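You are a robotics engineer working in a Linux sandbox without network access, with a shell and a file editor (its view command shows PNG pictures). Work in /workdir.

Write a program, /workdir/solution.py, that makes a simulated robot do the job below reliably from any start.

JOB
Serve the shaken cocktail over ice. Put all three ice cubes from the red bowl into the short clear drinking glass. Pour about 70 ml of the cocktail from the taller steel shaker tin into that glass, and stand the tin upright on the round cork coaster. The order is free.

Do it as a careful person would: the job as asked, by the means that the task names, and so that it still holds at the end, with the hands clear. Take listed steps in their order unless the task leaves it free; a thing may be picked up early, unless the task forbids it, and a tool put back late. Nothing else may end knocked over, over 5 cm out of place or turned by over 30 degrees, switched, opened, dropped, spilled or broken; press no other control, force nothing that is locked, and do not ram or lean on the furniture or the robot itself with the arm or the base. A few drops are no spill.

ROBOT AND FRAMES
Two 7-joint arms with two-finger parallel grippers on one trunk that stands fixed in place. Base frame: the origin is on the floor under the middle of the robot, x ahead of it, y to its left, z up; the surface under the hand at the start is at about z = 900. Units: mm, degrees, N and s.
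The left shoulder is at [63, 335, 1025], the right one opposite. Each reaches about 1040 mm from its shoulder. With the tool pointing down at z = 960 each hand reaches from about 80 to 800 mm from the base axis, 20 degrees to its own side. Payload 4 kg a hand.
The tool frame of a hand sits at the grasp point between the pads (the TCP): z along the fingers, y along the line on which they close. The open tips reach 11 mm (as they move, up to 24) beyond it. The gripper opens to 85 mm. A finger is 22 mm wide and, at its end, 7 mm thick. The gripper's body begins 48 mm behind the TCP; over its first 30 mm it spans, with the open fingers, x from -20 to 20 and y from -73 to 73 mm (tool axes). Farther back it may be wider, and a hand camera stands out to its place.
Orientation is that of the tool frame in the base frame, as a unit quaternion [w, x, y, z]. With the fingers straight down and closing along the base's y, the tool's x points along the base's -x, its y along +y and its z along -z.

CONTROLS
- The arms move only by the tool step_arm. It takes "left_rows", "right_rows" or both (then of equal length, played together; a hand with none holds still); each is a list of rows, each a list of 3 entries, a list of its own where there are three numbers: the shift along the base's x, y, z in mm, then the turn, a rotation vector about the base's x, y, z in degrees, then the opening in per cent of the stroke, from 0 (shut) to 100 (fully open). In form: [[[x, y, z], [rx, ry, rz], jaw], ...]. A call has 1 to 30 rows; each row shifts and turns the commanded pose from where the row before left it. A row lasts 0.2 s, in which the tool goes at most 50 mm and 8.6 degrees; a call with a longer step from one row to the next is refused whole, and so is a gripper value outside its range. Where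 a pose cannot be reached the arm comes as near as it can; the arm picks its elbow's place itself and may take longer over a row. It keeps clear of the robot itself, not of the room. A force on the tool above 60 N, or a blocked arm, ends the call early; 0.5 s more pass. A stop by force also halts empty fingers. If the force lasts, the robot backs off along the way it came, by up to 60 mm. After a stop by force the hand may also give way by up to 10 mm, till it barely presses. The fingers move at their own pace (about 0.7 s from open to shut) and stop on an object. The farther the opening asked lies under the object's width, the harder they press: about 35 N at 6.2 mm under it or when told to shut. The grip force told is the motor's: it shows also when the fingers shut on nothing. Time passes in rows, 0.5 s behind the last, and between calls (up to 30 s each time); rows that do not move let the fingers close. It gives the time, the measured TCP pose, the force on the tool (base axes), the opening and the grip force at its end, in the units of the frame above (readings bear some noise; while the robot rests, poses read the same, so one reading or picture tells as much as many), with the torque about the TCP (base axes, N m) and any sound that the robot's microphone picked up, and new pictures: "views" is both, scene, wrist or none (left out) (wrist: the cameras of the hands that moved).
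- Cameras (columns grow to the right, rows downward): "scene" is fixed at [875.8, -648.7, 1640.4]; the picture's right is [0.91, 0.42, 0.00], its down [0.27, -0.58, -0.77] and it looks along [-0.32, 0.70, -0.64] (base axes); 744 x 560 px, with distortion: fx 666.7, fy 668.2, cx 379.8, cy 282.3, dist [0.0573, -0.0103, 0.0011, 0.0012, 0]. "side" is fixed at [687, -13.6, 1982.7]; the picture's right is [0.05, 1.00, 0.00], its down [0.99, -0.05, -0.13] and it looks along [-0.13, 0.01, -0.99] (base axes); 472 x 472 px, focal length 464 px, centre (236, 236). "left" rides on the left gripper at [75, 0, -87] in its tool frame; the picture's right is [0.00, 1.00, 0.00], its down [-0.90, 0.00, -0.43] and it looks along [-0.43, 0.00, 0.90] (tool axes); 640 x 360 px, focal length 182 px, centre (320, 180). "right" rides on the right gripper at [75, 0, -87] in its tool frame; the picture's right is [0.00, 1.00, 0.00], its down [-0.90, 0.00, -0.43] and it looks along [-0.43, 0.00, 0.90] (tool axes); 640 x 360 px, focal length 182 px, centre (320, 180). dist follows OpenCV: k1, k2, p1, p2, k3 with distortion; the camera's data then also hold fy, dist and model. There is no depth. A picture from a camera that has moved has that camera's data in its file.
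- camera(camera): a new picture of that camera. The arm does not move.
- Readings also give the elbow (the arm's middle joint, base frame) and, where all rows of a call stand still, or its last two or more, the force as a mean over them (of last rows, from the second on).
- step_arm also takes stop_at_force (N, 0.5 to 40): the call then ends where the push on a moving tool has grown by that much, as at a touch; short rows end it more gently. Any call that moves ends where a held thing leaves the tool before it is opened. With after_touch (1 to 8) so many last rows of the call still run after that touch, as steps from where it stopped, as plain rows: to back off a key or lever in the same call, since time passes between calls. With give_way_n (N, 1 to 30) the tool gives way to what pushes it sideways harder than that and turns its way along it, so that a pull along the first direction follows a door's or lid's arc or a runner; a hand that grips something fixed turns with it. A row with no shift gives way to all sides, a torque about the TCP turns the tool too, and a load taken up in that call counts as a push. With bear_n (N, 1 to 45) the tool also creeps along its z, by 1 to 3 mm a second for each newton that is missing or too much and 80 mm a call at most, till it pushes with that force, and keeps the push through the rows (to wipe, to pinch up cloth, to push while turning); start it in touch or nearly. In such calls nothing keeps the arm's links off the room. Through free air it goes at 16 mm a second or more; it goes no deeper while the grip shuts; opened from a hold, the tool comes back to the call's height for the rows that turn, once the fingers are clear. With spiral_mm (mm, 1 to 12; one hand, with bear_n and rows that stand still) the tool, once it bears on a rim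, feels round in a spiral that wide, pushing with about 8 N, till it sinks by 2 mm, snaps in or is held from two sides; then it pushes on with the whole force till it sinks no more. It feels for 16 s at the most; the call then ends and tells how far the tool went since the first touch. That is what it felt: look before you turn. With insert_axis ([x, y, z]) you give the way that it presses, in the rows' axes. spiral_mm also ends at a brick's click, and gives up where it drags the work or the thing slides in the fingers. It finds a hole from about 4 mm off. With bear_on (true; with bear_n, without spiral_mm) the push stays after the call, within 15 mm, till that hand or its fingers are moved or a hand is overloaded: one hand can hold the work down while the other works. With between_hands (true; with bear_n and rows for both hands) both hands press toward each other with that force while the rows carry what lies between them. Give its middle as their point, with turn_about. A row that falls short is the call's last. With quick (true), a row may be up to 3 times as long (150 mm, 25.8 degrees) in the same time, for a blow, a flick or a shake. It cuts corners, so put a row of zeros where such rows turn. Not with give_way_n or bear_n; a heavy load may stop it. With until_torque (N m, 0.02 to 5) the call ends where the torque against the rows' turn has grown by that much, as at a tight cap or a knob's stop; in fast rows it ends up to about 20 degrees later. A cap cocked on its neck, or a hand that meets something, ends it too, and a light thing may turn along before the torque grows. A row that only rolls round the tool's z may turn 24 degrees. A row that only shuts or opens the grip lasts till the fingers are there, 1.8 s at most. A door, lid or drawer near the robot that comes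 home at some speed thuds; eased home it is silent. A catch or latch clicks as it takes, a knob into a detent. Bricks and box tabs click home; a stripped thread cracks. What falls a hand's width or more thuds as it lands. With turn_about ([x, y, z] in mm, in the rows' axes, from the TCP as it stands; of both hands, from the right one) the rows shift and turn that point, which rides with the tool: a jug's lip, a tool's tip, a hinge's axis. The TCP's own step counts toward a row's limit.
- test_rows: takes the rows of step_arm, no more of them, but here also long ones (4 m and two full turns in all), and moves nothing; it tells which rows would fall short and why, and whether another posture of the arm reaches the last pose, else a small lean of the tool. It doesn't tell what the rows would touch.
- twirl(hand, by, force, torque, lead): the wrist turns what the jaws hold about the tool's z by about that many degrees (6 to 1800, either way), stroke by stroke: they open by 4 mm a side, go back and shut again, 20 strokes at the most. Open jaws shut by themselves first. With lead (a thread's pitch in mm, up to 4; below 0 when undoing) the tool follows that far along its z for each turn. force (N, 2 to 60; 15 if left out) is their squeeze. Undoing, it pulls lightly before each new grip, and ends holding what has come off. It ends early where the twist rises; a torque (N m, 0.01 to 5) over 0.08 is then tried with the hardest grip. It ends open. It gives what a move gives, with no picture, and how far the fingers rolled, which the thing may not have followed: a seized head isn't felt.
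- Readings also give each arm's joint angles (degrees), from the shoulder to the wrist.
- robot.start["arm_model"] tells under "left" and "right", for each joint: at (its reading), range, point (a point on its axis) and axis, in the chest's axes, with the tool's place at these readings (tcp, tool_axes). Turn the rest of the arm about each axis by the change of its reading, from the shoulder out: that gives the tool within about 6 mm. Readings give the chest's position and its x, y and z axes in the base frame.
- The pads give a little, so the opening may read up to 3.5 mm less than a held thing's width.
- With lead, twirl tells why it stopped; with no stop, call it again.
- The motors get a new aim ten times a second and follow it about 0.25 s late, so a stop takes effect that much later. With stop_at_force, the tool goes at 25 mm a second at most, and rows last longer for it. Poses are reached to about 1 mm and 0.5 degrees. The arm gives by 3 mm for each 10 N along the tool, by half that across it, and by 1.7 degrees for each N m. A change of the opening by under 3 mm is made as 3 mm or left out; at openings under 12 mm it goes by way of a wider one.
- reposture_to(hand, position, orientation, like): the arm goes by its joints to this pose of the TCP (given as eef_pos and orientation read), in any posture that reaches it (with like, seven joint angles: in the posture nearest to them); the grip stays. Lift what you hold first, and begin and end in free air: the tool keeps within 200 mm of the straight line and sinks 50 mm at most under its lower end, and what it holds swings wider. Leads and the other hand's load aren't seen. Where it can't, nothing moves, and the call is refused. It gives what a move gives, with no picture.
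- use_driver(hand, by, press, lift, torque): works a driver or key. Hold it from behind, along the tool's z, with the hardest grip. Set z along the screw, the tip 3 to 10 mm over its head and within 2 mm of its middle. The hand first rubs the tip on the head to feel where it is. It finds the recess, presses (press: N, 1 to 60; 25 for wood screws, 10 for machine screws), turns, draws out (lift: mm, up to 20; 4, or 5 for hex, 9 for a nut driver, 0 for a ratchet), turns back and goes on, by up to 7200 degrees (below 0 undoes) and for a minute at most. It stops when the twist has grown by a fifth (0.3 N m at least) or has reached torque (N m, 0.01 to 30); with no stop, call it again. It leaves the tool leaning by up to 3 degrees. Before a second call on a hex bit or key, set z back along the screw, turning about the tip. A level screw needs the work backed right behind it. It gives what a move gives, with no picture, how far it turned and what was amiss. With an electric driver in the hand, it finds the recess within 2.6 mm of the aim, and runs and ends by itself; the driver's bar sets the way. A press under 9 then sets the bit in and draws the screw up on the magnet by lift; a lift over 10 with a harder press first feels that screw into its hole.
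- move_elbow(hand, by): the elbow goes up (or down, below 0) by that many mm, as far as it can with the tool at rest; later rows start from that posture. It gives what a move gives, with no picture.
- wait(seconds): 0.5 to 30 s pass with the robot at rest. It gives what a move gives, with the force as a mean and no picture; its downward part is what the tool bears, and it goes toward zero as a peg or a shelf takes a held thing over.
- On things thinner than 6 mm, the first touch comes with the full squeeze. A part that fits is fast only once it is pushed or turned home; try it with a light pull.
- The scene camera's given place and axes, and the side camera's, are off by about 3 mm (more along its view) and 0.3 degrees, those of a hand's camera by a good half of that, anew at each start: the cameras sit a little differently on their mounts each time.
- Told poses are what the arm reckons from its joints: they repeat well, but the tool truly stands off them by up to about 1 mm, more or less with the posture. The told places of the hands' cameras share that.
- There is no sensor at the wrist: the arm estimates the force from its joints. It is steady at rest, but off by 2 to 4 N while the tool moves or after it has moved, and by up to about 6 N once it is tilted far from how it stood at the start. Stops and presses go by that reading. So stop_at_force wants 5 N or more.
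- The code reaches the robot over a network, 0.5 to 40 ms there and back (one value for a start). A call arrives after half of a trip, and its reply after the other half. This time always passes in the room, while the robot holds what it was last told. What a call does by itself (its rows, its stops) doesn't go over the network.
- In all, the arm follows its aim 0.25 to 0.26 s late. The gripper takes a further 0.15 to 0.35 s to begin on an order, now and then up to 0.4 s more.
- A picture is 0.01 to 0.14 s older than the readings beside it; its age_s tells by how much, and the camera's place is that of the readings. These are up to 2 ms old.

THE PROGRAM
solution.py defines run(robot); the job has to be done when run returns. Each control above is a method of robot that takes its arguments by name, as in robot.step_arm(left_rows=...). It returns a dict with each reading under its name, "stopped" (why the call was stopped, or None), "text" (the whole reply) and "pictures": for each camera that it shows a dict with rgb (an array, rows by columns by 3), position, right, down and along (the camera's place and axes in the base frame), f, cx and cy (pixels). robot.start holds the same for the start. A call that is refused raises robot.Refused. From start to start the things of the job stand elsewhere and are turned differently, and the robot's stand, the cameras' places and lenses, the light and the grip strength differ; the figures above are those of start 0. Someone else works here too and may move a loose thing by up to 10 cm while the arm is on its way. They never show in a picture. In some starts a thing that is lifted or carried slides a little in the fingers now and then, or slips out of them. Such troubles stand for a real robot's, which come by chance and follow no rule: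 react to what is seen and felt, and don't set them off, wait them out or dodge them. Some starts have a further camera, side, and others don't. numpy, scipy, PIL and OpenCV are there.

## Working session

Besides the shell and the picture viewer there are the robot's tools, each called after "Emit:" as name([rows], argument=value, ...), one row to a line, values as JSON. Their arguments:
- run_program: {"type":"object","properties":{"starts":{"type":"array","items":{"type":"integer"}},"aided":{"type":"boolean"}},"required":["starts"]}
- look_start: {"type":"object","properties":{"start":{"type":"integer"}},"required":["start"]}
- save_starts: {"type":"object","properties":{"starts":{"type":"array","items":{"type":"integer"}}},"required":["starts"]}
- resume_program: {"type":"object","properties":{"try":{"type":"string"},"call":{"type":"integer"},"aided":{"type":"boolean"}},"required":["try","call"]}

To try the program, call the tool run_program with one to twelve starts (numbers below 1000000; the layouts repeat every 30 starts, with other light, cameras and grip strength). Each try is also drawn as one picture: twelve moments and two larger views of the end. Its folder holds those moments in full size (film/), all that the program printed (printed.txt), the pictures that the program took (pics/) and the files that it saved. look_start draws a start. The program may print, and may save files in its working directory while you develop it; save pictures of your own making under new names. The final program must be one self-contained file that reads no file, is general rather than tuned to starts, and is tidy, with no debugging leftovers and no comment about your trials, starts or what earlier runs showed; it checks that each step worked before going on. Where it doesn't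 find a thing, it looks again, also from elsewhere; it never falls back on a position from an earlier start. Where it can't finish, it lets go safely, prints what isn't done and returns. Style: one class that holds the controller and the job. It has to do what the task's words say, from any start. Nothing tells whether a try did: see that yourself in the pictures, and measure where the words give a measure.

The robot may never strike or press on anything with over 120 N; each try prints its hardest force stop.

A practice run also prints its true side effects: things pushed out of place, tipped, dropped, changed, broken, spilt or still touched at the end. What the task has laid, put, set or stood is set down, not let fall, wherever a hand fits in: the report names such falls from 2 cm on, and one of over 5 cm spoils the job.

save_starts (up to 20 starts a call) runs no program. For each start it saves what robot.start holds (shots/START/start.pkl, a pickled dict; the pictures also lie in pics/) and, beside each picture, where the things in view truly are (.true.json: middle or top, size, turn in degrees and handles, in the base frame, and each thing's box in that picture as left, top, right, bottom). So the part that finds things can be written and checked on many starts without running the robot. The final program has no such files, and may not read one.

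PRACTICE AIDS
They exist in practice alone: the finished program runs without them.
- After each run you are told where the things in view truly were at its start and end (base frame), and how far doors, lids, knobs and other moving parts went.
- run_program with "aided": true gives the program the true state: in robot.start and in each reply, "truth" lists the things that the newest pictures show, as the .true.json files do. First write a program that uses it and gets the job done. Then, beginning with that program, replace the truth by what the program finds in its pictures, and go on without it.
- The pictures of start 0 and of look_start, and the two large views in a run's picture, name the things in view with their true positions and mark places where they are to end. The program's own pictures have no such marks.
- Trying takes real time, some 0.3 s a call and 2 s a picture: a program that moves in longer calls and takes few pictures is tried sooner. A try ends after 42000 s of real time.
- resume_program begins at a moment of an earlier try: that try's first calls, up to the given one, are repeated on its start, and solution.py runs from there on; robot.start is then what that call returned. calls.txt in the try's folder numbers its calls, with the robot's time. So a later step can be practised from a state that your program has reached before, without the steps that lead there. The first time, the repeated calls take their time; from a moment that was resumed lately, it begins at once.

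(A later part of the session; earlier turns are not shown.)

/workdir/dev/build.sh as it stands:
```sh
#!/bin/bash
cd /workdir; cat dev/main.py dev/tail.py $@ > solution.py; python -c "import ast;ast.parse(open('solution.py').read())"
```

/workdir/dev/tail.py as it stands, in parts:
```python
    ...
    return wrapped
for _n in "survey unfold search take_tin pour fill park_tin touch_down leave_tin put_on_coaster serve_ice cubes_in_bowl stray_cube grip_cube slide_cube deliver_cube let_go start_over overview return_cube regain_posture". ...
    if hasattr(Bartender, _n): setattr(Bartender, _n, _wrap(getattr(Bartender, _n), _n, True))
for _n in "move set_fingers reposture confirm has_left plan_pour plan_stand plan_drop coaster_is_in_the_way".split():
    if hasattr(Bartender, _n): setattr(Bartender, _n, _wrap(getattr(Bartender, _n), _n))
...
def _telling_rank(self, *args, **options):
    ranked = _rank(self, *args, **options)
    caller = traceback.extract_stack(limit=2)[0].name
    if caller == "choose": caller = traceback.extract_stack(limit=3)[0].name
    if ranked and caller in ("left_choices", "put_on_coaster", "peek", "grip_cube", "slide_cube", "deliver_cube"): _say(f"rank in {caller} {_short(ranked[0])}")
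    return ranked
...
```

```bash
cd /workdir; sed -n 820,1215p dev/main.py
```

```text
        finally:
            self.move("left", leaning, upright, speed=100, turn=25)
        if not done:
            return self.start_over("glass", away)
        self.travel(*away)
        return True

    def fill(self, heading):
        """Tilts the tin bit by bit till the glass holds its portion; ends early if the glass has moved."""
        self.travel("left", self.pour_pose(heading, 62), speed=40, turn=10)
        view, = self.look("right")
        if not self.confirm("glass", [view]):
            return False
        rim, tilt, width = glass_rim(view, self.places["glass"]), 68.0, self.readings["left_grip_width"]
        while tilt < 96 and self.poured < PORTION - 4:
            self.travel("left", self.pour_pose(heading, tilt), speed=30, turn=4)
            self.wait(np.interp(PORTION - self.poured, (6, 16), (0.6, 2.0)))
            self.poured = drink_level(self.look("right")[0], rim, self.poured + 75) or self.poured
            if self.poured > PORTION - 25:  # the stream makes waves: near the end, stop it and read the calm level
                self.travel("left", self.pour_pose(heading, tilt - 8), speed=40, turn=15)
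                self.poured = self.calm_level(rim) or self.poured
            if abs(self.readings["left_grip_width"] - width) > 0.6:
                width = self.readings["left_grip_width"]
                self.check_grip()
            tilt += np.clip((PORTION - self.poured) / 25, 0.2, 2.0)
        self.travel("left", self.pour_pose(heading, 66), speed=40, turn=15)
        return True

    def calm_level(self, rim):
        levels = []
        for pause in (1.5, 0.5, 0.5):
            self.wait(pause)
            levels.append(drink_level(self.look("right")[0], rim, self.poured + 30))
        return np.median(levels)

    # Standing the tin down

    def stand_route(self, place, foot, heading, way):
        """Poses to hold the tin over a place, to stand it there, and to leave it."""
        down = frame([*place, foot], heading) @ self.grip
        return [moved(down, (CARRY - foot) * UP), *passage(down, heading, way)[::-1]]

    def plan_stand(self, place, foot):
        away, options = unit(place - self.places["glass"]), []
        for heading, way, aside in itertools.product(range(-60, 95, 5), PASSAGES, (0, 8)):
            merit = 3 * (way == "low") - 0.03 * abs(heading - 10) - 0.6 * aside
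            options.append((self.stand_route(place + aside * away, foot, heading, way), merit, (aside * away, heading, way)))
        return self.left_choices(options, ["glass", "bowl"])[0]

    def park_tin(self):
        """Stands the tin back where it was taken from."""
        plan = self.plan_stand(self.spare_place, TABLE)
        aside, *manner = plan.label
        self.travel("left", plan.route[0], speed=120, turn=25)
        self.check_grip()
        self.touch_down(self.stand_route(self.spare_place + aside, TABLE, *manner)[1])
        self.leave_tin(TABLE, *manner)

    def touch_down(self, down):
        self.travel("left", moved(down, 14 * UP), speed=60)
        if not self.move("left", moved(down, -14 * UP), speed=10, stop_at_force=6):
            raise RuntimeError("the tin met nothing to stand on")

    def leave_tin(self, foot, heading, way):
        self.places["tin"], self.tin_foot, self.grip = self.tin_pose()[:2, 3], foot, None
        self.set_fingers("left", 85)
        route = passage(self.pose("left"), heading, way)
        self.travel("left", *route[-2::-1], speed=60)

    def overlook_options(self, place, blockers):
        """Poses from which the right hand's camera sees a place past the blocking balls."""
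        poses = [frame(np.array([*place, height]) - back * ahead(heading), heading, pitch)
                 for heading, pitch, back, height in itertools.product(range(0, 125, 15), (25, 40, 55), (150, 230, 310, 400), (1130, 1200, 1280))
                 if np.degrees(np.arctan2(height + 100 - TABLE, back + 30)) > pitch - 5]
        for pose in [*poses, frame(*LOOKOUTS["right"][0])]:
            ray = np.linspace(carried(pose, CAMERA), [*place, TABLE], 20)[:15]
            view_room = (cdist(ray, blockers[:, :3]) - blockers[:, 3]).min()
            yield [pose], -0.04 * np.linalg.norm(ray[0] - [*place, TABLE]) + 0.3 * min(view_room - 25, 0), None

    def coaster_view(self):
        """The right hand's view without the tin and the left hand."""
        balls, corners = self.swept("left"), np.array(list(itertools.product((-0.7, 0.7), repeat=3)))
        hand = [ball[:3] + ball[3] * corners for ball in balls[apart(balls, self.pose("left")[:, 3]) < 160]]
        return hide(self.look("right")[0], self.bodies()[0], *hand)

    def put_on_coaster(self):
        if self.grip is None:
            self.rest("left")
            self.repeat(self.take_tin, "take the tin")
        coaster = self.places["coaster"]
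        plan = self.plan_stand(coaster, COASTER_TOP)
        (aside, *manner), coming = plan.label, self.swept("left", *plan.route)
        blockers = np.vstack([self.limb("left", plan.route[1][None])[0], [(*self.places["glass"], z, 25) for z in (TABLE + 40, TABLE + 90)]])
        options = [(route, merit - crowding(self.leeway("right", route * 2, (), coming)), label)
                   for route, merit, label in self.overlook_options(coaster, blockers)]
        self.travel("right", *self.choose("right", options, ["bowl", "glass"], self.swept("left")).route)
        self.travel("left", plan.route[0], speed=120, turn=25)
        self.check_grip()
        uncovered = self.coaster_view()
        if not self.confirm("coaster", [uncovered], within=12):
            return self.start_over("coaster")
        coaster = self.places["coaster"] = (coaster + self.places["coaster"]) / 2
        above, down = self.stand_route(coaster + aside, COASTER_TOP, *manner)[:2]
        self.travel("left", above, moved(down, 35 * UP), speed=80)
        self.check_grip()
        only_shaded = self.doubted is not None and apart(coaster, self.doubted) < 7  # the tin's shadow can hide the speckles
        stayed = only_shaded or same_cork(uncovered, self.coaster_view(), coaster)
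        if stayed:
            self.touch_down(self.stand_route(coaster + aside, COASTER_TOP, *manner)[1])
            stayed = only_shaded or same_cork(uncovered, self.coaster_view(), coaster)
        if not stayed:
            self.doubted = coaster
            return self.start_over("coaster", ("left", above))
        self.leave_tin(COASTER_TOP, *manner)
        self.confirm("tin", self.look("left"))
        self.on_coaster = not self.unseen and apart(self.places["tin"], coaster) < 14
        self.rest("left")
        return self.on_coaster or self.start_over("tin")

    # The ice

    def drop_route(self, heading, pitch):
        """Poses to see the glass from, to hover over it, and to let go with the fingertips just inside its mouth."""
        depth, shift = np.interp(pitch, [30, 50, 70], [2, 7, 14]), np.interp(pitch, [30, 70], [8, 0])
        release = frame(np.array([*self.places["glass"], GLASS_RIM - depth]) + shift * ahead(heading), heading, pitch, point=(22, 0, 0))
        back = np.interp(pitch, [30, 70], [125, 70])
        return [moved(release, 55 * UP - back * ahead(heading)), moved(release, 45 * UP), release]

    def plan_drop(self):
        opening, self.opening["right"] = self.opening["right"], 40
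        left_arm, plans = self.limb("left", frame(*STOWED)[None])[0], []
        for heading, pitch in itertools.product(range(-30, 100, 10), range(30, 95, 5)):
            route = self.drop_route(heading, pitch)
            merit = 0.15 * pitch - 0.03 * abs(heading - 30) - 12 * self.hazard(route[0][None])
            plans += self.rank("right", [(route, merit, (heading, pitch))], ["tin"], left_arm, route[0])
        self.opening["right"] = opening
        return self.followable("right", sorted(plans, key=lambda plan: -plan.score))[0]

    def coaster_is_in_the_way(self):
        """Whether a tin on the coaster would leave the hand too little room to put ice into the glass."""
        self.places["tin"] = self.places["coaster"]
        room = self.plan_drop().room
        self.places["tin"] = self.spare_place
        return room < 20 and self.plan_drop().room > room

    def overview(self):
        """Views of the counter with the arms at rest, always from the same places."""
        self.rest("right")
        self.set_fingers("right", 85)
        self.reposture("right", frame(*LOOKOUTS["right"][0]))
        return self.look("scene", "side", "left", "right")

    def serve_ice(self):
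        views = self.look("left")
        self.withdraw("left", frame(*STOWED))
        latest, misses, any_lost = self.overview(), [], False
        self.map_low_things(views + latest)
        for _ in range(20):
            if not any_lost:
                tidy, bodies = latest, self.bodies()
            cubes = self.cubes_in_bowl()
            if any_lost and not (cubes and cubes[0][3] > FAINT):
                cubes = self.stray_cube(tidy, latest, bodies + self.bodies(), misses) or cubes
            glass, gripped = self.places["glass"], cubes and self.grip_cube(cubes, misses)
            released = gripped and self.deliver_cube()
            before, latest = latest, self.overview()
            if released or gripped and apart(glass, self.places["glass"]) < 7 and glass_change(before, latest, glass) > 1.15:
                self.served, misses = self.served + 1, []
            elif gripped:
                any_lost = True
            if self.served == CUBES or len(misses) > 11:
                return

    def map_low_things(self, views):
        """Covers the small things on the counter with balls. The juicer is clear and shows by little more than its rim."""
        views = [hide(view, *self.bodies()) for view in views]
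        taken = cv2.morphologyEx((clutter(views, self.counter) > 0.2).astype(np.uint8), cv2.MORPH_CLOSE, np.ones((5, 5), np.uint8))
        places = self.counter[::3, ::3][taken[::3, ::3] > 0]
        places = places[(self.beside_vessels(places) > 20) & (places[:, 0] > 400) & (apart(places, self.shoulder["right"]) < 1000)]
        points, juicer = np.vstack([places + 20 * UP, places + 50 * UP]), find(views, "juicer")
        if juicer is not None:
            points = np.vstack([points[apart(points, juicer) > 90], cover_juicer(views, juicer)])
        self.low = np.c_[points, np.full(len(points), 10)]

    def peek(self, place, bearings):
        """Views of a place on the counter from several sides."""
        views = []
        for bearing in bearings:
            options = []
            for heading, pitch, (away, height) in itertools.product(range(-45, 91, 45), (90, 70, 50, 30), ((95, 1120), (110, 1170), (130, 1260))):
                eye = np.array([*place, height]) + away * ahead(bearing)
                pose = frame(eye, heading, pitch, point=CAMERA)
                forward, _, up = unit(np.array([*place, TABLE + CUBE_HEIGHT]) - eye) @ pose[:3, :3]
                if -28 < np.degrees(np.arctan2(up, forward)) < 8:
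                    options.append(([pose], -0.25 * (height - 1120) - 0.1 * abs(pitch - 90) - 0.05 * abs(heading), None))
            choice = self.choose("right", options, SHAPES, self.swept("left"))
            if choice.room > 10:
                self.move("right", *choice.route)
                views += self.look("right")
        return views

    def cubes_in_bowl(self):
        """The likeliest cube in the bowl, however faint, and the others that show clearly."""
        self.opening["right"] = 85
        for _ in range(3):
            views = self.peek(self.places["bowl"], (90, 180, -90))
            self.unseen = not views
            if views and self.confirm("bowl", views):
                best, *others = find_cubes(views, self.places["bowl"], 46, CUBES - self.served, BOWL_FLOOR)
                return [best, *(cube for cube in others if cube[3] > FAINT)]
            self.start_over("bowl")
        return []

    def stray_cube(self, befores, views, bodies, misses):
        """A cube that has come to lie on the counter between two overviews, if there is one."""
        plane = grid(*COUNTER, 3.0, TABLE + 12)
        scores = novelty(befores, views, plane, bodies)
        for miss, _, _ in misses:
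            scores[apart(plane, miss) < 35] *= 0.95
        for _ in range(4):
            score, place = peak(scores, plane)
            if score < 1.3:
                break
            views = self.peek(place, (90, 180, -90, 0))
            fits = [find_cubes(views, place, 16, 1, TABLE, top)[0] for top in (UPRIGHT, LYING) if views]
            lone = score > 4 and self.free_room(place) > 50  # so clear a change on bare counter is a cube, however it lies
            if fits and (lone or max(fit[3] for fit in fits) > 0.035):
                return [max(fits, key=lambda fit: fit[3])]
            scores[apart(plane, place) < 35] = 0
        return []

    def beside_vessels(self, places):
        """How far places on the counter are outside the tin, the glass and the bowl."""
        return np.min([apart(places, self.places[name]) - radius for name, (_, radius, _) in SHAPES.items()], 0)

    def free_room(self, places):
        """How far places on the counter are from the nearest thing."""
        return np.minimum(self.beside_vessels(places), cdist(np.atleast_2d(places), self.low[:, :2]).min(1, initial=500) - 10)

    def in_bowl(self, cube):
        return apart(cube, self.places["bowl"]) < 70

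    @staticmethod
    def failures(cube, heading, pitch, misses):
        """How often this way to a cube, or a like one, has been tried in vain."""
        return sum((abs(turned - heading) < 20) * (1 + (leant == pitch)) for miss, turned, leant in misses if apart(miss, cube) < 10)

    def pick_options(self, cube, cubes, misses):
        """Ways to grip a cube, better where they leave room to the bowl and to the other cubes."""
        in_bowl = self.in_bowl(cube)
        floor = BOWL_FLOOR if in_bowl else TABLE
        headings = [heading for heading in cube[2] % 90 + np.arange(-180, 181, 90 if in_bowl else 18) if -80 < heading < 135]
        for heading, pitch, aside, slide in itertools.product(headings, (90, 78, 102) if in_bowl else (90,), (0, -6, 6, -12, 12), (0, -4, 4)):
            opening = 44 + 2 * abs(aside) if in_bowl else WIDE
            lean = np.cos(np.radians(pitch))
            tips = np.array([*cube[:2], floor + 11 * abs(lean)]) + (slide + 10 * lean) * ahead(heading) + aside * ahead(heading + 90)
            pose = frame(tips, heading, pitch, point=(23, 0, 0))
            ends, outside = (carried(pose, points) for points in claw(opening))
            rooms = [np.maximum(bowl_radius(outside[:, 2]) - apart(outside, self.places["bowl"]), outside[:, 2] - BOWL_RIM).min()] if in_bowl else []
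            for other in cubes:
                if other is not cube:
                    offset = (ends[:, :2] - other[:2]) @ [1, 1j] * np.exp(-1j * np.radians(other[2]))
                    rooms.append(np.maximum(np.abs(offset.real), np.abs(offset.imag)).min() - CUBE_WIDTH / 2)
            merit = (-20 * np.exp(-np.maximum(rooms, -15) / 3).sum() - 0.6 * abs(aside) - 0.8 * abs(slide) - 0.04 * abs(heading - 20)
                     - 64 * (pitch != 90) - 0.7 * askew(cube, heading) - 20 * self.failures(cube, heading, pitch, misses) + 100 * min(cube[3], 0.15))
            if in_bowl or opening - 2 * abs(aside) >= 40 + 0.3 * askew(cube, heading):
                near = moved(pose, (32 if in_bowl else 45) * UP)
                yield [raised(near, CARRY), near, pose], merit, (cube, heading, pitch, opening)

    def rake_options(self, cube, misses):
        """Ways to push a cube over the counter with nearly shut fingers, to where upright fingers can take it."""
        pushes = []
        for bearing, length in itertools.product(cube[2] + np.arange(0, 360, 15), (30, 55, 90, 140, 220)):
            path = cube[:2] + np.linspace(0, length, 8)[:, None] * ahead(bearing)[:2]
            free, beyond = self.free_room(path), apart(path[-1], self.shoulder["right"]) - DOWNWARD_REACH
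            lacks = np.maximum([min(free[0], 20) - free.min(), 50 - free[-1], beyond + 10, 450 - path[-1, 0]], 0)
            pushes.append((-15 - lacks @ (3, 0.6, 0.3, 0.5) - 0.03 * length - 0.15 * askew(cube, bearing), bearing, length))
        for (merit, bearing, length), turn, pitch, aside in itertools.product(sorted(pushes)[-45:], range(0, 360, 90), (90, 72, 56, 40), (0, -6, 6)):
            heading, lean = (bearing + turn + 150) % 360 - 150, np.radians(90 - pitch)
            behind = 36 + (turn == 180) * CUBE_HEIGHT * np.tan(lean)  # fingers that pull lean over the cube
            tips = np.array([*cube[:2], TABLE + 4 + 11 * np.sin(lean)]) - behind * ahead(bearing) + aside * ahead(bearing + 90)
            pose = frame(tips + turn % 180 / 9 * np.sin(lean) * ahead(heading), heading, pitch, point=(23, 0, 0))
            near, end = moved(pose, -45 * pose[:3, 0]), moved(pose, (length + 10) * ahead(bearing))
            if -80 < heading < 135:
                route = [frame([*near[:2, 3], CARRY], heading, pitch - 15), near, pose, end]
                yield route, merit - 0.1 * (90 - pitch) - 0.7 * abs(aside) - 20 * self.failures(cube, heading, pitch, misses), (cube, heading, pitch, RAKE)

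    def plan_reach(self, cubes, misses):
        """The best way to get at one of the cubes in the bowl, or at the one on the counter."""
        picks = sorted((option for cube in cubes for option in self.pick_options(cube, cubes, misses)), key=lambda option: -option[1])
        self.opening["right"] = WIDE
        if self.in_bowl(cubes[0]):
            ranked = self.rank("right", picks[:30], ["glass", "tin"], self.swept("left"))
        else:
            ranked, low = [], self.low[apart(self.low, cubes[0]) < 280]
            for self.opening["right"], options in ((WIDE, picks), (RAKE, self.rake_options(cubes[0], misses))):
                wary = [(route, merit - crowding(self.leeway("right", route[1:], (), low)[-1:]), label) for route, merit, label in options]
                ranked += self.rank("right", wary, SHAPES, self.swept("left"))
        return max(ranked, key=lambda choice: (choice.room > -3, choice.score))

    def grip_cube(self, cubes, misses):
        """Grips a cube. Its sides taper, so it holds only in upright fingers that reach right down to its foot.

        Where these don't fit, the cube is shifted to a better place for the next try.
        """
        choice = self.plan_reach(cubes, misses)
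        (above, near, down, *push), (cube, heading, pitch, opening) = choice.route, choice.label
        misses.append((cube, heading, pitch))
        in_bowl, self.opening["right"] = self.in_bowl(cube), opening
        if choice.room <= -3 or self.move("right", above) or in_bowl and self.has_left("bowl", self.look("right")):
            return False
        if in_bowl:
            self.move("right", near, speed=80)
        self.move("right", near, down, speed=25, stop_at_force=14)
        is_down = gap(down, self.pose("right"))[0][2] < 9
        if is_down and push:
            self.move("right", *push, speed=25, stop_at_force=14)
        elif is_down and self.set_fingers("right", 36) < 39:
            self.move("right", moved(down, -3 * UP), speed=25)
            self.set_fingers("right", 18)
            if self.holds_cube() and pitch == 90:
                return True
            if self.holds_cube():
                self.move("right", moved(self.pose("right"), [*(0.6 * (self.places["bowl"] - cube[:2])), 2]), speed=25, stop_at_force=12)
            self.set_fingers("right", opening)
        elif is_down:
            self.set_fingers("right", opening)
        self.move("right", moved(self.pose("right"), gap(down, near)[0]), speed=80)
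        return False

    def holds_cube(self):
        return self.opening["right"] < 20 and 21 < self.readings["right_grip_width"] < 36

    def hazard(self, poses):
        """The chances, summed over these poses, that a cube which slipped there would land on one of the low things."""
        return np.exp(-0.5 * (cdist(poses[:, :2, 3], self.low[:, :2]) / 50) ** 2).sum() / 110

    def carry_options(self, goal):
        """Routes to a pose, better where they pass over bare counter."""
        start = self.pose("right")
        shift = gap(start, goal)[0]
        quarters, across = between([start, goal], np.linalg.norm(shift) / 4 + 1, 180)[:-1:2], unit(np.cross(shift, UP) + 1e-6)
        for *asides, up in itertools.product(range(-150, 151, 50), range(-150, 151, 50), (0, 70)):
            route = [*(moved(pose, aside * across + up * UP) for pose, aside in zip(quarters, asides)), goal]
            path = between([start, *route], 20, 90)
            yield route, -6 * self.hazard(path) - 0.4 * len(path) - 0.1 * up, None

    def deliver_cube(self):
        """Carries the held cube to the glass and lets it go there; tells whether it was held till then."""
        if not self.carry(self.lifted("right", CARRY), speed=120):
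            return False
        for _ in range(5):
            plan = self.plan_drop()
            if plan.room < 0:
                raise RuntimeError("the hand has no room over the glass")
            lookout = plan.route[0]
            if not self.carry(*self.choose("right", self.carry_options(lookout), SHAPES).route):
                return False
            if self.confirm("glass", self.look("right")):
                _, hover, release = self.drop_route(*plan.label)
                if not self.carry(hover):
                    return False
                fingers = carried(self.pose("right"), claw(CUBE_WIDTH)[0])
                if not self.has_left("glass", [hide(view, fingers) for view in self.look("right")]):
                    stopped, held = self.move("right", release, speed=25, stop_at_force=8), self.holds_cube()
                    if not (stopped and held):
                        self.set_fingers("right", max(self.readings["right_grip_width"], CUBE_WIDTH) + 7)
                        self.travel("right", hover, speed=80)
                        self.move("right", lookout)
                        return held
                if not self.carry(hover, lookout):
                    return False
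            self.start_over("glass")
        raise RuntimeError("couldn't bring the ice over the glass")

    def carry(self, *route, speed=180):
        """Moves the held cube; tells whether it is still held."""
        try:
            self.travel("right", *route, speed=speed, turn=40)
        except RuntimeError:
            if self.holds_cube():
                self.wait(1.0)
            if self.holds_cube():
                raise
        return self.holds_cube()

    def return_cube(self):
        above = frame([*self.places["bowl"], CARRY], 0, 90)
        self.move("right", self.lifted("right", 1130))
        self.travel("right", above)
        self.move("right", moved(above, (BOWL_FLOOR + 23 - CARRY) * UP), speed=25, stop_at_force=8)
        self.set_fingers("right", 44)


def run(robot):
    Bartender(robot).work()
```

```bash
cd /workdir; sed -i 's/"peek", "grip_cube", "slide_cube", "deliver_cube")/"peek", "plan_reach", "deliver_cube")/' dev/tail.py; sed -i 's/stray_cube grip_cube slide_cube deliver_cube/stray_cube grip_cube deliver_cube/; s/plan_pour plan_stand plan_drop coaster_is_in_the_way"/plan_pour plan_stand plan_drop plan_reach coaster_is_in_the_way"/' dev/tail.py; cat dev/stray.sh; cat dev/brief.py; dev/build.sh dev/drops.py; ls runs | tail -12
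```

```text
#!/bin/bash
# compact story of the ice phase
sed -n '/serve_ice()/,$p' runs/$1/log.txt | grep -E "FORCED|peak in stray|stray_cube ->|grip_cube ->|deliver_cube ->|slide_cube|rank in grip|stopped in|fell short|confirm\(bowl.*False|search|TRUE|find_cubes" | awk '/TRUE/{sub(/^ *[0-9.]+ +/,""); if($0==last) next; last=$0} {print}' | sed -e 's/ \+/ /g' -e 's/\.0\b//g' -e 's/(\[view[^)]*)//' -e 's/stopped in row.* at </STOP </' -e "s/{'tin.*'bowl'/bowl/" | cut -c1-${2:-190}
import sys,re,glob
for pat in sys.argv[1:]:
  for d in sorted(glob.glob('/workdir/runs/'+pat)):
    L=open(d+'/log.txt').read().splitlines(); print('==',d.split('/')[-1])
    g=lambda p:[m.groups() if len(m.groups())>1 else m.group(1) for l in L if (m:=re.search(p,l))]
    print(' rooms',' '.join(f'{a[:9]}:{b}' for a,b in g(r'(?:rank in |  )(take_tin|plan_pour|plan_stand|put_on_coaster|plan_drop|grip_cube|slide_cube|deliver_cube)(?:\(.*\) -> \[?| )Choice\(.*?room (-?\d+)')),'watch',g(r'plan_pour.*Choice.*Choice\(.*?room (-?\d+)'))
    print(' sight',' '.join(f"{b[:2]}{a[2:]}" for a,b in [(re.search(r'\[([\d.]+)',l).group(1),re.search(r'\((\w+),',n).group(1)) for l,n in zip(L,L[1:]) if 'peak in sight' in l]))
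    print(' level',' '.join(x[:-3] for x in g(r'drink_level.*-> (.*)') if x!='0.00'),'| cork',g(r'  cork (.*)'),'| change',g(r'glass_change.*-> (.*)'),'| cubes',[re.findall(r'(-?[\d.]+)\]',x) for x in g(r'find_cubes.*-> (.*)')])
    print(' slips',' '.join(x.replace(' h-0','').replace(' h0','').replace(' r0.0','') for x in g(r'tin_slip.*-> (.*)')),'w',g(r'set_fingers\(right,18\) -> ([\d.]+)'))
    for l in L:
        if re.search(r'search|start_over\(|let_go|stray|slide|fell short|(?<!the force on the tool changed by as much as was asked)stopped in(?!.*left hand\): the force on the tool changed by as)|thud|clink|sound|(cube|tin|pour|coaster|fill) -> False|has_left.*-> True|confirm.*-> False',l): print('  !',l[:190])
035_start69
036_start51
037_start51
038_start10
038_start16
038_start74
039_start105
039_start112
039_start113
039_start116
039_start118
039_start119
```

Emit:
run_program(starts=[116,16,74], aided=true)

```text
start 116: the program ran to its end; ended at 900 s after 903 calls; force stops 0; side effects: juicer was pushed out of place; strainer was pushed out of place; picture: runs/040_start116/film.png
truly, at the start (base frame, mm): ice cube middle [629.0, -200.0, 916.0], turned 90.0 degrees; cocktail glass middle [622.0, 144.0, 958.0], turned 91.0 degrees; ice cube middle [658.0, -197.0, 916.0], turned 90.0 degrees; ice cube middle [598.0, -200.0, 917.0], turned 90.0 degrees; large shaker tin middle [468.0, 187.0, 989.0], turned 169.0 degrees; coaster middle [895.0, 231.0, 903.0], turned -180.0 degrees; small shaker tin middle [513.0, -532.0, 970.0], turned 90.0 degrees; rosemary sprig middle [391.0, -393.0, 934.0], turned 117.0 degrees; black pestle middle [407.0, -378.0, 946.0], turned 123.0 degrees; white mortar middle [416.0, -394.0, 925.0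], turned 90.0 degrees; rosemary sprig middle [453.0, 314.0, 904.0], turned -30.0 degrees; rosemary sprig middle [508.0, 299.0, 909.0], turned -11.0 degrees; rosemary sprig middle [464.0, 358.0, 922.0], turned 166.0 degrees; rosemary sprig middle [448.0, 364.0, 904.0], turned -53.0 degrees; rosemary sprig middle [508.0, 357.0, 922.0], turned -100.0 degrees; rosemary sprig middle [487.0, 357.0, 913.0], turned 175.0 degrees
truly, at the end (base frame, mm): cocktail glass middle [622.0, 144.0, 958.0], turned 91.0 degrees; ice cube middle [576.0, -126.0, 914.0], turned 55.0 degrees; ice cube middle [612.0, 153.0, 950.0], turned -129.0 degrees; large shaker tin middle [895.0, 240.0, 995.0], turned 168.0 degrees; coaster middle [895.0, 231.0, 903.0], turned -180.0 degrees; cocktail strainer middle [467.0, -109.0, 908.0], turned 119.0 degrees; red ice bowl middle [627.0, -195.0, 948.0], turned 89.0 degrees; twist-off cap middle [562.0, 578.0, 1124.0], turned 74.0 degrees; black pestle middle [407.0, -378.0, 946.0], turned 123.0 degrees; glass citrus juicer middle [483.0, -47.0, 941.0], turned -157.0 degrees; rosemary sprig middle [391.0, -393.0, 934.0], turned 117.0 degrees; white mortar middle [416.0, -394.0, 925.0], turned 90.0 degrees; wooden muddler middle [580.0, -383.0, 921.0], turned -86.0 degrees; twist-off cap middle [544.0, 674.0, 1124.0], turned 42.0 degrees; whiskey bottle middle [604.0, 480.0, 1058.0], turned 68.0 degrees; syrup bottle middle [461.0, 546.0, 997.0], turned 70.0 degrees
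Not done: only 2 of 3 ice cubes were put into the glass
t=899.8 poured 69.4 served 2 coaster True side True

start 16: the program ran to its end; ended at 470 s after 425 calls; force stops 0; side effects: none; picture: runs/040_start16/film.png
truly, at the start (base frame, mm): ice cube middle [629.0, -250.0, 916.0], turned 90.0 degrees; cocktail glass middle [666.0, 190.0, 958.0], turned 19.0 degrees; ice cube middle [658.0, -247.0, 916.0], turned 90.0 degrees; ice cube middle [598.0, -250.0, 917.0], turned 90.0 degrees; large shaker tin middle [421.0, 123.0, 989.0], turned -130.0 degrees; coaster middle [924.0, 286.0, 903.0], turned -30.0 degrees; rosemary sprig middle [453.0, 264.0, 904.0], turned -30.0 degrees; cocktail strainer middle [507.0, -115.0, 908.0], turned 116.0 degrees; rosemary sprig middle [464.0, 309.0, 922.0], turned 166.0 degrees; rosemary sprig middle [508.0, 249.0, 909.0], turned -11.0 degrees; rosemary sprig middle [448.0, 314.0, 904.0], turned -53.0 degrees; rosemary sprig middle [508.0, 307.0, 922.0], turned -100.0 degrees; rosemary sprig middle [486.0, 308.0, 913.0], turned 175.0 degrees; rosemary sprig middle [490.0, 304.0, 904.0], turned -54.0 degrees; rosemary sprig middle [482.0, 332.0, 911.0], turned 174.0 degrees; black pestle middle [407.0, -428.0, 946.0], turned 123.0 degrees
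truly, at the end (base frame, mm): cocktail glass middle [666.0, 190.0, 958.0], turned 20.0 degrees; ice cube middle [651.0, 187.0, 948.0], turned -83.0 degrees; ice cube middle [677.0, 195.0, 956.0], turned 11.0 degrees; large shaker tin middle [926.0, 286.0, 995.0], turned -150.0 degrees; coaster middle [924.0, 286.0, 903.0], turned -30.0 degrees; twist-off cap middle [562.0, 528.0, 1124.0], turned 74.0 degrees; cocktail strainer middle [507.0, -115.0, 908.0], turned 116.0 degrees; red ice bowl middle [629.0, -249.0, 948.0], turned 92.0 degrees; twist-off cap middle [544.0, 624.0, 1124.0], turned 42.0 degrees; black pestle middle [407.0, -428.0, 946.0], turned 123.0 degrees; whiskey bottle middle [603.0, 430.0, 1058.0], turned 68.0 degrees; white mortar middle [416.0, -444.0, 925.0], turned 90.0 degrees; syrup bottle middle [461.0, 496.0, 997.0], turned 70.0 degrees; wooden muddler middle [580.0, -433.0, 921.0], turned -86.0 degrees; stripped rosemary stalk middle [715.0, -185.0, 901.0], turned -115.0 degrees; glass citrus juicer middle [704.0, -60.0, 941.0], turned 174.0 degrees
t=470.1 poured 67.7 served 3 coaster True side True

start 74: the program ran to its end; ended at 436 s after 390 calls; force stops 0; side effects: none; picture: runs/040_start74/film.png
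truly, at the start (base frame, mm): ice cube middle [529.0, -200.0, 916.0], turned 90.0 degrees; cocktail glass middle [713.0, 148.0, 958.0], turned -133.0 degrees; ice cube middle [558.0, -197.0, 916.0], turned 90.0 degrees; ice cube middle [498.0, -200.0, 917.0], turned 90.0 degrees; large shaker tin middle [435.0, 169.0, 989.0], turned -20.0 degrees; coaster middle [751.0, 294.0, 903.0], turned 130.0 degrees; cocktail strainer middle [407.0, -66.0, 908.0], turned 116.0 degrees; red ice bowl middle [528.0, -197.0, 948.0], turned 90.0 degrees; rosemary sprig middle [353.0, 314.0, 904.0], turned -30.0 degrees; rosemary sprig middle [408.0, 299.0, 909.0], turned -11.0 degrees; rosemary sprig middle [364.0, 358.0, 922.0], turned 166.0 degrees; rosemary sprig middle [408.0, 357.0, 922.0], turned -100.0 degrees; rosemary sprig middle [387.0, 357.0, 913.0], turned 175.0 degrees; rosemary sprig middle [348.0, 364.0, 904.0], turned -53.0 degrees; rosemary sprig middle [390.0, 353.0, 904.0], turned -54.0 degrees; rosemary sprig middle [382.0, 382.0, 911.0], turned 174.0 degrees
truly, at the end (base frame, mm): cocktail glass middle [713.0, 148.0, 958.0], turned -132.0 degrees; ice cube middle [723.0, 148.0, 958.0], turned 46.0 degrees; large shaker tin middle [749.0, 292.0, 995.0], turned -57.0 degrees; coaster middle [751.0, 294.0, 903.0], turned 130.0 degrees; red ice bowl middle [527.0, -199.0, 948.0], turned 91.0 degrees; twist-off cap middle [462.0, 578.0, 1124.0], turned 74.0 degrees; cocktail strainer middle [407.0, -66.0, 908.0], turned 116.0 degrees; wooden muddler middle [480.0, -383.0, 921.0], turned -86.0 degrees; whiskey bottle middle [504.0, 480.0, 1058.0], turned 68.0 degrees; black pestle middle [307.0, -378.0, 946.0], turned 123.0 degrees; stripped rosemary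 stalk middle [615.0, -135.0, 901.0], turned -115.0 degrees; twist-off cap middle [444.0, 674.0, 1124.0], turned 42.0 degrees; rosemary sprig middle [291.0, -393.0, 934.0], turned 117.0 degrees; white mortar middle [316.0, -394.0, 925.0], turned 90.0 degrees; glass citrus juicer middle [603.0, -11.0, 941.0], turned 175.0 degrees; cream soda bottle middle [462.0, 578.0, 1012.0], turned 74.0 degrees
t=435.9 poured 67.7 served 3 coaster True side True
```

```bash
cd /workdir; dev/stray.sh 040_start116 210 | head -150
```

```text
TRUE {(629, -200, 916): (90, 0), (658, -197, 916): (90, 0), (598, -200, 917): (90, 0)}
 155.3 find_cubes -> [[598, -197, 90, 0.28],[628, -198, 90, 0.26],[659, -196, 90, 0.23]]
 165.6 grip_cube -> True
 169.3 FORCED DROP at <586,-27,1062.9 h16 p76.3 r1.4>
 171.1 deliver_cube -> False
TRUE {(626, -200, 916): (91, 0), (655, -197, 916): (91, 0), (589, -37, 914): (167, 94)}
 186.1 find_cubes -> [[625, -198, 90, 0.25],[656, -194, 90, 0.25],[628, -226, 90, 0.05]]
 195.8 grip_cube -> True
 208.3 deliver_cube -> True
TRUE {(629, 137, 933): (167, 73), (656, -195, 916): (91, 0), (589, -37, 914): (167, 94)}
 225.3 find_cubes -> [[657, -194, 90, 0.26],[628, -193, 0, 0.06]]
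 235.4 grip_cube -> True
 239.4 FORCED DROP at <587,-3,1065.1 h20 p73.7 r1.4>
 241.2 deliver_cube -> False
TRUE {(629, 137, 933): (167, 73), (638, -68, 914): (22, 95), (580, -28, 914): (174, 94)}
 256.2 find_cubes -> [[633, -202, 45, 0.03],[666, -203, 30, 0.02]]
 256.2 peak in stray_cube [6.27,[586, -18]]
 267.9 find_cubes -> [[578, -28, 172.5, 0.12]]
 267.9 find_cubes -> [[582, -29, 172.5, 0.15]]
 267.9 stray_cube -> [[582, -29, 172.5, 0.15]]
 288.2 grip_cube -> False
TRUE {(629, 137, 933): (167, 73), (638, -68, 914): (22, 95), (584, -6, 914): (168, 94)}
 304.9 find_cubes -> [[629, -197, 45, 0.03],[612, -183, 142.5, 0.02]]
 304.9 peak in stray_cube [5.66,[589, 0]]
 314.4 find_cubes -> [[585, -7, 165, 0.08]]
 314.4 find_cubes -> [[585, -6, 165, 0.13]]
 314.4 stray_cube -> [[585, -6, 165, 0.13]]
 329.4 grip_cube -> True
 341.1 deliver_cube -> True
TRUE {(638, -68, 914): (22, 95), (612, 153, 950): (-129, 77)}
 356.4 find_cubes -> [[628, -196, 45, 0.03]]
 356.4 peak in stray_cube [5.84,[598, 117]]
 364.5 find_cubes -> [[600, 105, 67.5, -0.02]]
 364.5 find_cubes -> [[596, 104, 67.5, -0.03]]
 364.5 peak in stray_cube [3.86,[643, -66]]
 368.8 find_cubes -> [[641, -65, 30, 0.04]]
 368.8 find_cubes -> [[639, -66, 22.5, 0.1]]
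 368.8 stray_cube -> [[639, -66, 22.5, 0.1]]
 380 move(right,<639,-66,968 h58 p90 r0>,<639,-66,923 h58 p90 r0>,speed=25,stop_at_force=14) -> STOP <642,-68,960 h58 p89.5 r-1.6> F[-0.4, 0.2, 2.9] w52.4 j[19, 49, -13, 46, 11, 83, 28] 
 381.1 grip_cube -> False
 396.8 find_cubes -> [[632, -200, 45, 0.03]]
 396.8 peak in stray_cube [4.51,[601, 117]]
 404.7 find_cubes -> [[611, 105, 7.5, -0.03]]
 404.7 find_cubes -> [[595, 104, 67.5, -0.03]]
 404.7 peak in stray_cube [2.78,[553, -162]]
 410.8 find_cubes -> [[551, -156, 150, 0.01]]
 410.8 find_cubes -> [[549, -157, 150, 0.02]]
 410.8 peak in stray_cube [2.61,[649, -75]]
 416.1 find_cubes -> [[640, -64, 22.5, 0.03]]
 416.1 find_cubes -> [[639, -66, 22.5, 0.07]]
 416.1 stray_cube -> [[639, -66, 22.5, 0.07]]
 429.2 move(right,<632,-65,968 h112 p90 r0>,<632,-65,923 h112 p90 r0>,speed=25,stop_at_force=14) -> STOP <636,-64,952.8 h112 p90.1 r-1.9> F[0.7, 1.1, 6] w54.7 j[16, 49, -21, 49, 17, 81, 79] 
 430.5 grip_cube -> False
 447.7 find_cubes -> [[611, -183, 150, 0.03]]
 447.7 peak in stray_cube [5.87,[601, 117]]
 456.2 find_cubes -> [[611, 105, 15, -0.02]]
 456.2 find_cubes -> [[595, 104, 67.5, -0.03]]
 456.2 peak in stray_cube [3.60,[646, -66]]
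 461.2 find_cubes -> [[641, -65, 30, 0.03]]
 461.2 find_cubes -> [[639, -66, 22.5, 0.06]]
 461.2 stray_cube -> [[639, -66, 22.5, 0.06]]
 472.7 move(right,<600,-24,972.1 h-53 p72 r0>,<608,-35,929.3 h-53 p72 r0>,speed=25,stop_at_force=14) -> STOP <606,-32,936.8 h-52 p72.1 r0.3> F[-0.3, -0.2, 0.9] w14 j[41, 47, 10, 57, 10, 74, -90] 
 476.1 grip_cube -> False
TRUE {(654, -86, 914): (27, 95), (612, 153, 950): (-129, 77)}
 494.3 find_cubes -> [[631, -197, 135, 0.03]]
 494.3 peak in stray_cube [5.64,[601, 117]]
 502.8 find_cubes -> [[609, 104, 0, -0.03]]
 502.8 find_cubes -> [[595, 104, 67.5, -0.03]]
 502.8 peak in stray_cube [4.34,[784, -57]]
 507.5 find_cubes -> [[771, -56, 15, -0.08]]
 507.5 find_cubes -> [[771, -61, 15, -0.05]]
 507.5 peak in stray_cube [3.89,[667, 3]]
 514.9 find_cubes -> [[654, -1, 90, 0.03]]
 514.9 find_cubes -> [[656, -5, 90, 0.04]]
 514.9 stray_cube -> [[656, -5, 90, 0.04]]
 527.3 move(right,<680,-5,972.1 h-15 p72 r0>,<693,-9,929.3 h-15 p72 r0>,speed=25,stop_at_force=14) -> STOP <691,-8,941.1 h-15 p71.5 r-0> F[1.7, -0.1, 3.9] w13.7 j[34, 51, 3, 48, 11, 68, -50] 
 529.2 grip_cube -> False
 545.9 find_cubes -> [[631, -197, 135, 0.03]]
 545.9 peak in stray_cube [5.25,[598, 120]]
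 554.6 find_cubes -> [[601, 106, 157.5, -0.04]]
 554.6 find_cubes -> [[596, 105, 75, -0.04]]
 554.6 peak in stray_cube [4.06,[784, -57]]
 557.9 find_cubes -> [[798, -52, 142.5, 0.11]]
 557.9 find_cubes -> [[796, -51, 142.5, 0.15]]
 557.9 stray_cube -> [[796, -51, 142.5, 0.15]]
 568.4 move(right,<768,-18,972.1 h8 p72 r0>,<781,-17,929.3 h8 p72 r0>,speed=25,stop_at_force=14) -> STOP <770,-18,964.9 h7 p71.8 r0.3> F[1.1, 0.1, 2.5] w14 j[24, 61, -5, 22, 10, 78, -20] 
 569.5 grip_cube -> False
 582.4 find_cubes -> [[669, -198, 90, 0.03]]
 582.4 peak in stray_cube [5.00,[598, 120]]
 591.8 find_cubes -> [[605, 106, 165, -0.03]]
 591.8 find_cubes -> [[596, 105, 75, -0.03]]
 591.8 peak in stray_cube [3.78,[667, 3]]
 597.7 find_cubes -> [[652, 1, 75, -0.03]]
 597.7 find_cubes -> [[652, -2, 82.5, 0.01]]
 597.7 peak in stray_cube [3.48,[778, -60]]
 599.2 find_cubes -> [[793, -57, 135, 0.11]]
 599.2 find_cubes -> [[792, -55, 142.5, 0.12]]
 599.2 stray_cube -> [[792, -55, 142.5, 0.12]]
 610.5 move(right,<776,-9,966.5 h-22 p56 r0>,<799,-19,929.2 h-22 p56 r0>,speed=25,stop_at_force=14) -> STOP <787,-11,957.3 h-22 p55.6 r0.7> F[-1.5, -1.5, 2.4] w14.4 j[37, 60, 15, 32, 15, 66, -58] 
 611.6 grip_cube -> False
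 628.7 find_cubes -> [[631, -199, 45, 0.03]]
 628.7 peak in stray_cube [5.45,[598, 120]]
 636.5 find_cubes -> [[601, 105, 157.5, -0.04]]
 636.5 find_cubes -> [[596, 105, 75, -0.05]]
 636.5 peak in stray_cube [3.79,[664, 6]]
 642.6 find_cubes -> [[649, 3, 0, -0]]
 642.6 find_cubes -> [[653, 0, 90, 0.02]]
 642.6 peak in stray_cube [3.68,[826, 3]]
 647.4 find_cubes -> [[811, -1, 45, -0.05]]
 647.4 find_cubes -> [[811, -2, 45, -0.02]]
 647.4 peak in stray_cube [3.54,[781, -57]]
 651 find_cubes -> [[769, -54, 112.5, -0.07]]
 651 find_cubes -> [[769, -60, 30, -0.03]]
 651 stray_cube -> []
 664 grip_cube -> False
 681.9 find_cubes -> [[611, -183, 150, 0.03]]
 681.9 peak in stray_cube [5.70,[601, 117]]
 689.6 find_cubes -> [[611, 105, 15, -0.01]]
 689.6 find_cubes -> [[596, 102, 135, -0.04]]
 689.6 peak in stray_cube [3.84,[667, 6]]
 695.7 find_cubes -> [[652, 5, 82.5, 0]]
 695.7 find_cubes -> [[653, 2, 82.5, 0.05]]
 695.7 stray_cube -> [[653, 2, 82.5, 0.05]]
 706 move(right,<671,-12,972.1 h-38 p72 r0>,<682,-20,929.3 h-38 p72 r0>,speed=25,stop_at_force=14) -> STOP <672,-12,967.8 h-37 p71.9 r0.5> F[0, 0.4, 2.2] w14 j[37, 53, 9, 39, 8, 81, -70] 
 707.1 grip_cube -> False
 721.7 find_cubes -> [[668, -205, 22.5, 0.03]]
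 721.7 peak in stray_cube [5.76,[598, 117]]
 729.5 find_cubes -> [[610, 107, 7.5, -0.03]]
 729.5 find_cubes -> [[596, 104, 67.5, -0.03]]
 729.5 peak in stray_cube [3.82,[664, 3]]
 735.6 find_cubes -> [[649, 1, 90, 0.01]]
 735.6 find_cubes -> [[651, -2, 82.5, 0.04]]
 735.6 stray_cube -> [[651, -2, 82.5, 0.04]]
 746.3 move(right,<673,7,972.1 h8 p72 r0>,<687,9,929.3 h8 p72 r0>,speed=25,stop_at_force=14) -> STOP <676,10,966.9 h8 p71.6 r0.7> F[-0.4, -0.7, 2.8] w14.4 j[31, 46, 0, 54, 7, 62, -26] 
 747.4 grip_cube -> False
 764.3 find_cubes -> [[611, -184, 150, 0.03]]
 764.3 peak in stray_cube [5.62,[601, 117]]
 772.8 find_cubes -> [[598, 105, 67.5, -0.03]]
 772.8 find_cubes -> [[596, 104, 67.5, -0.01]]
 772.8 peak in stray_cube [3.76,[784, -66]]
 775.4 find_cubes -> [[772, -70, 112.5, 0.11]]
 775.4 find_cubes -> [[789, -57, 127.5, 0.11]]
 775.4 stray_cube -> [[789, -57, 127.5, 0.11]]
 786.1 move(right,<748,-43,972.1 h38 p72 r0>,<759,-35,929.3 h38 p72 r0>,speed=25,stop_at_force=14) -> STOP <748,-44,996.4 h38 p69.1 r0.3> F[1.5, -1.2, 0.8] w14 j[13, 52, -19, 39, 11, 69, 11] 
 787.2 grip_cube -> False
 804.6 find_cubes -> [[668, -205, 22.5, 0.03]]
 804.6 peak in stray_cube [5.45,[601, 117]]
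 813.1 find_cubes -> [[611, 105, 15, -0.02]]
 813.1 find_cubes -> [[595, 104, 67.5, -0.02]]
 813.1 peak in stray_cube [3.68,[784, 3]]
```

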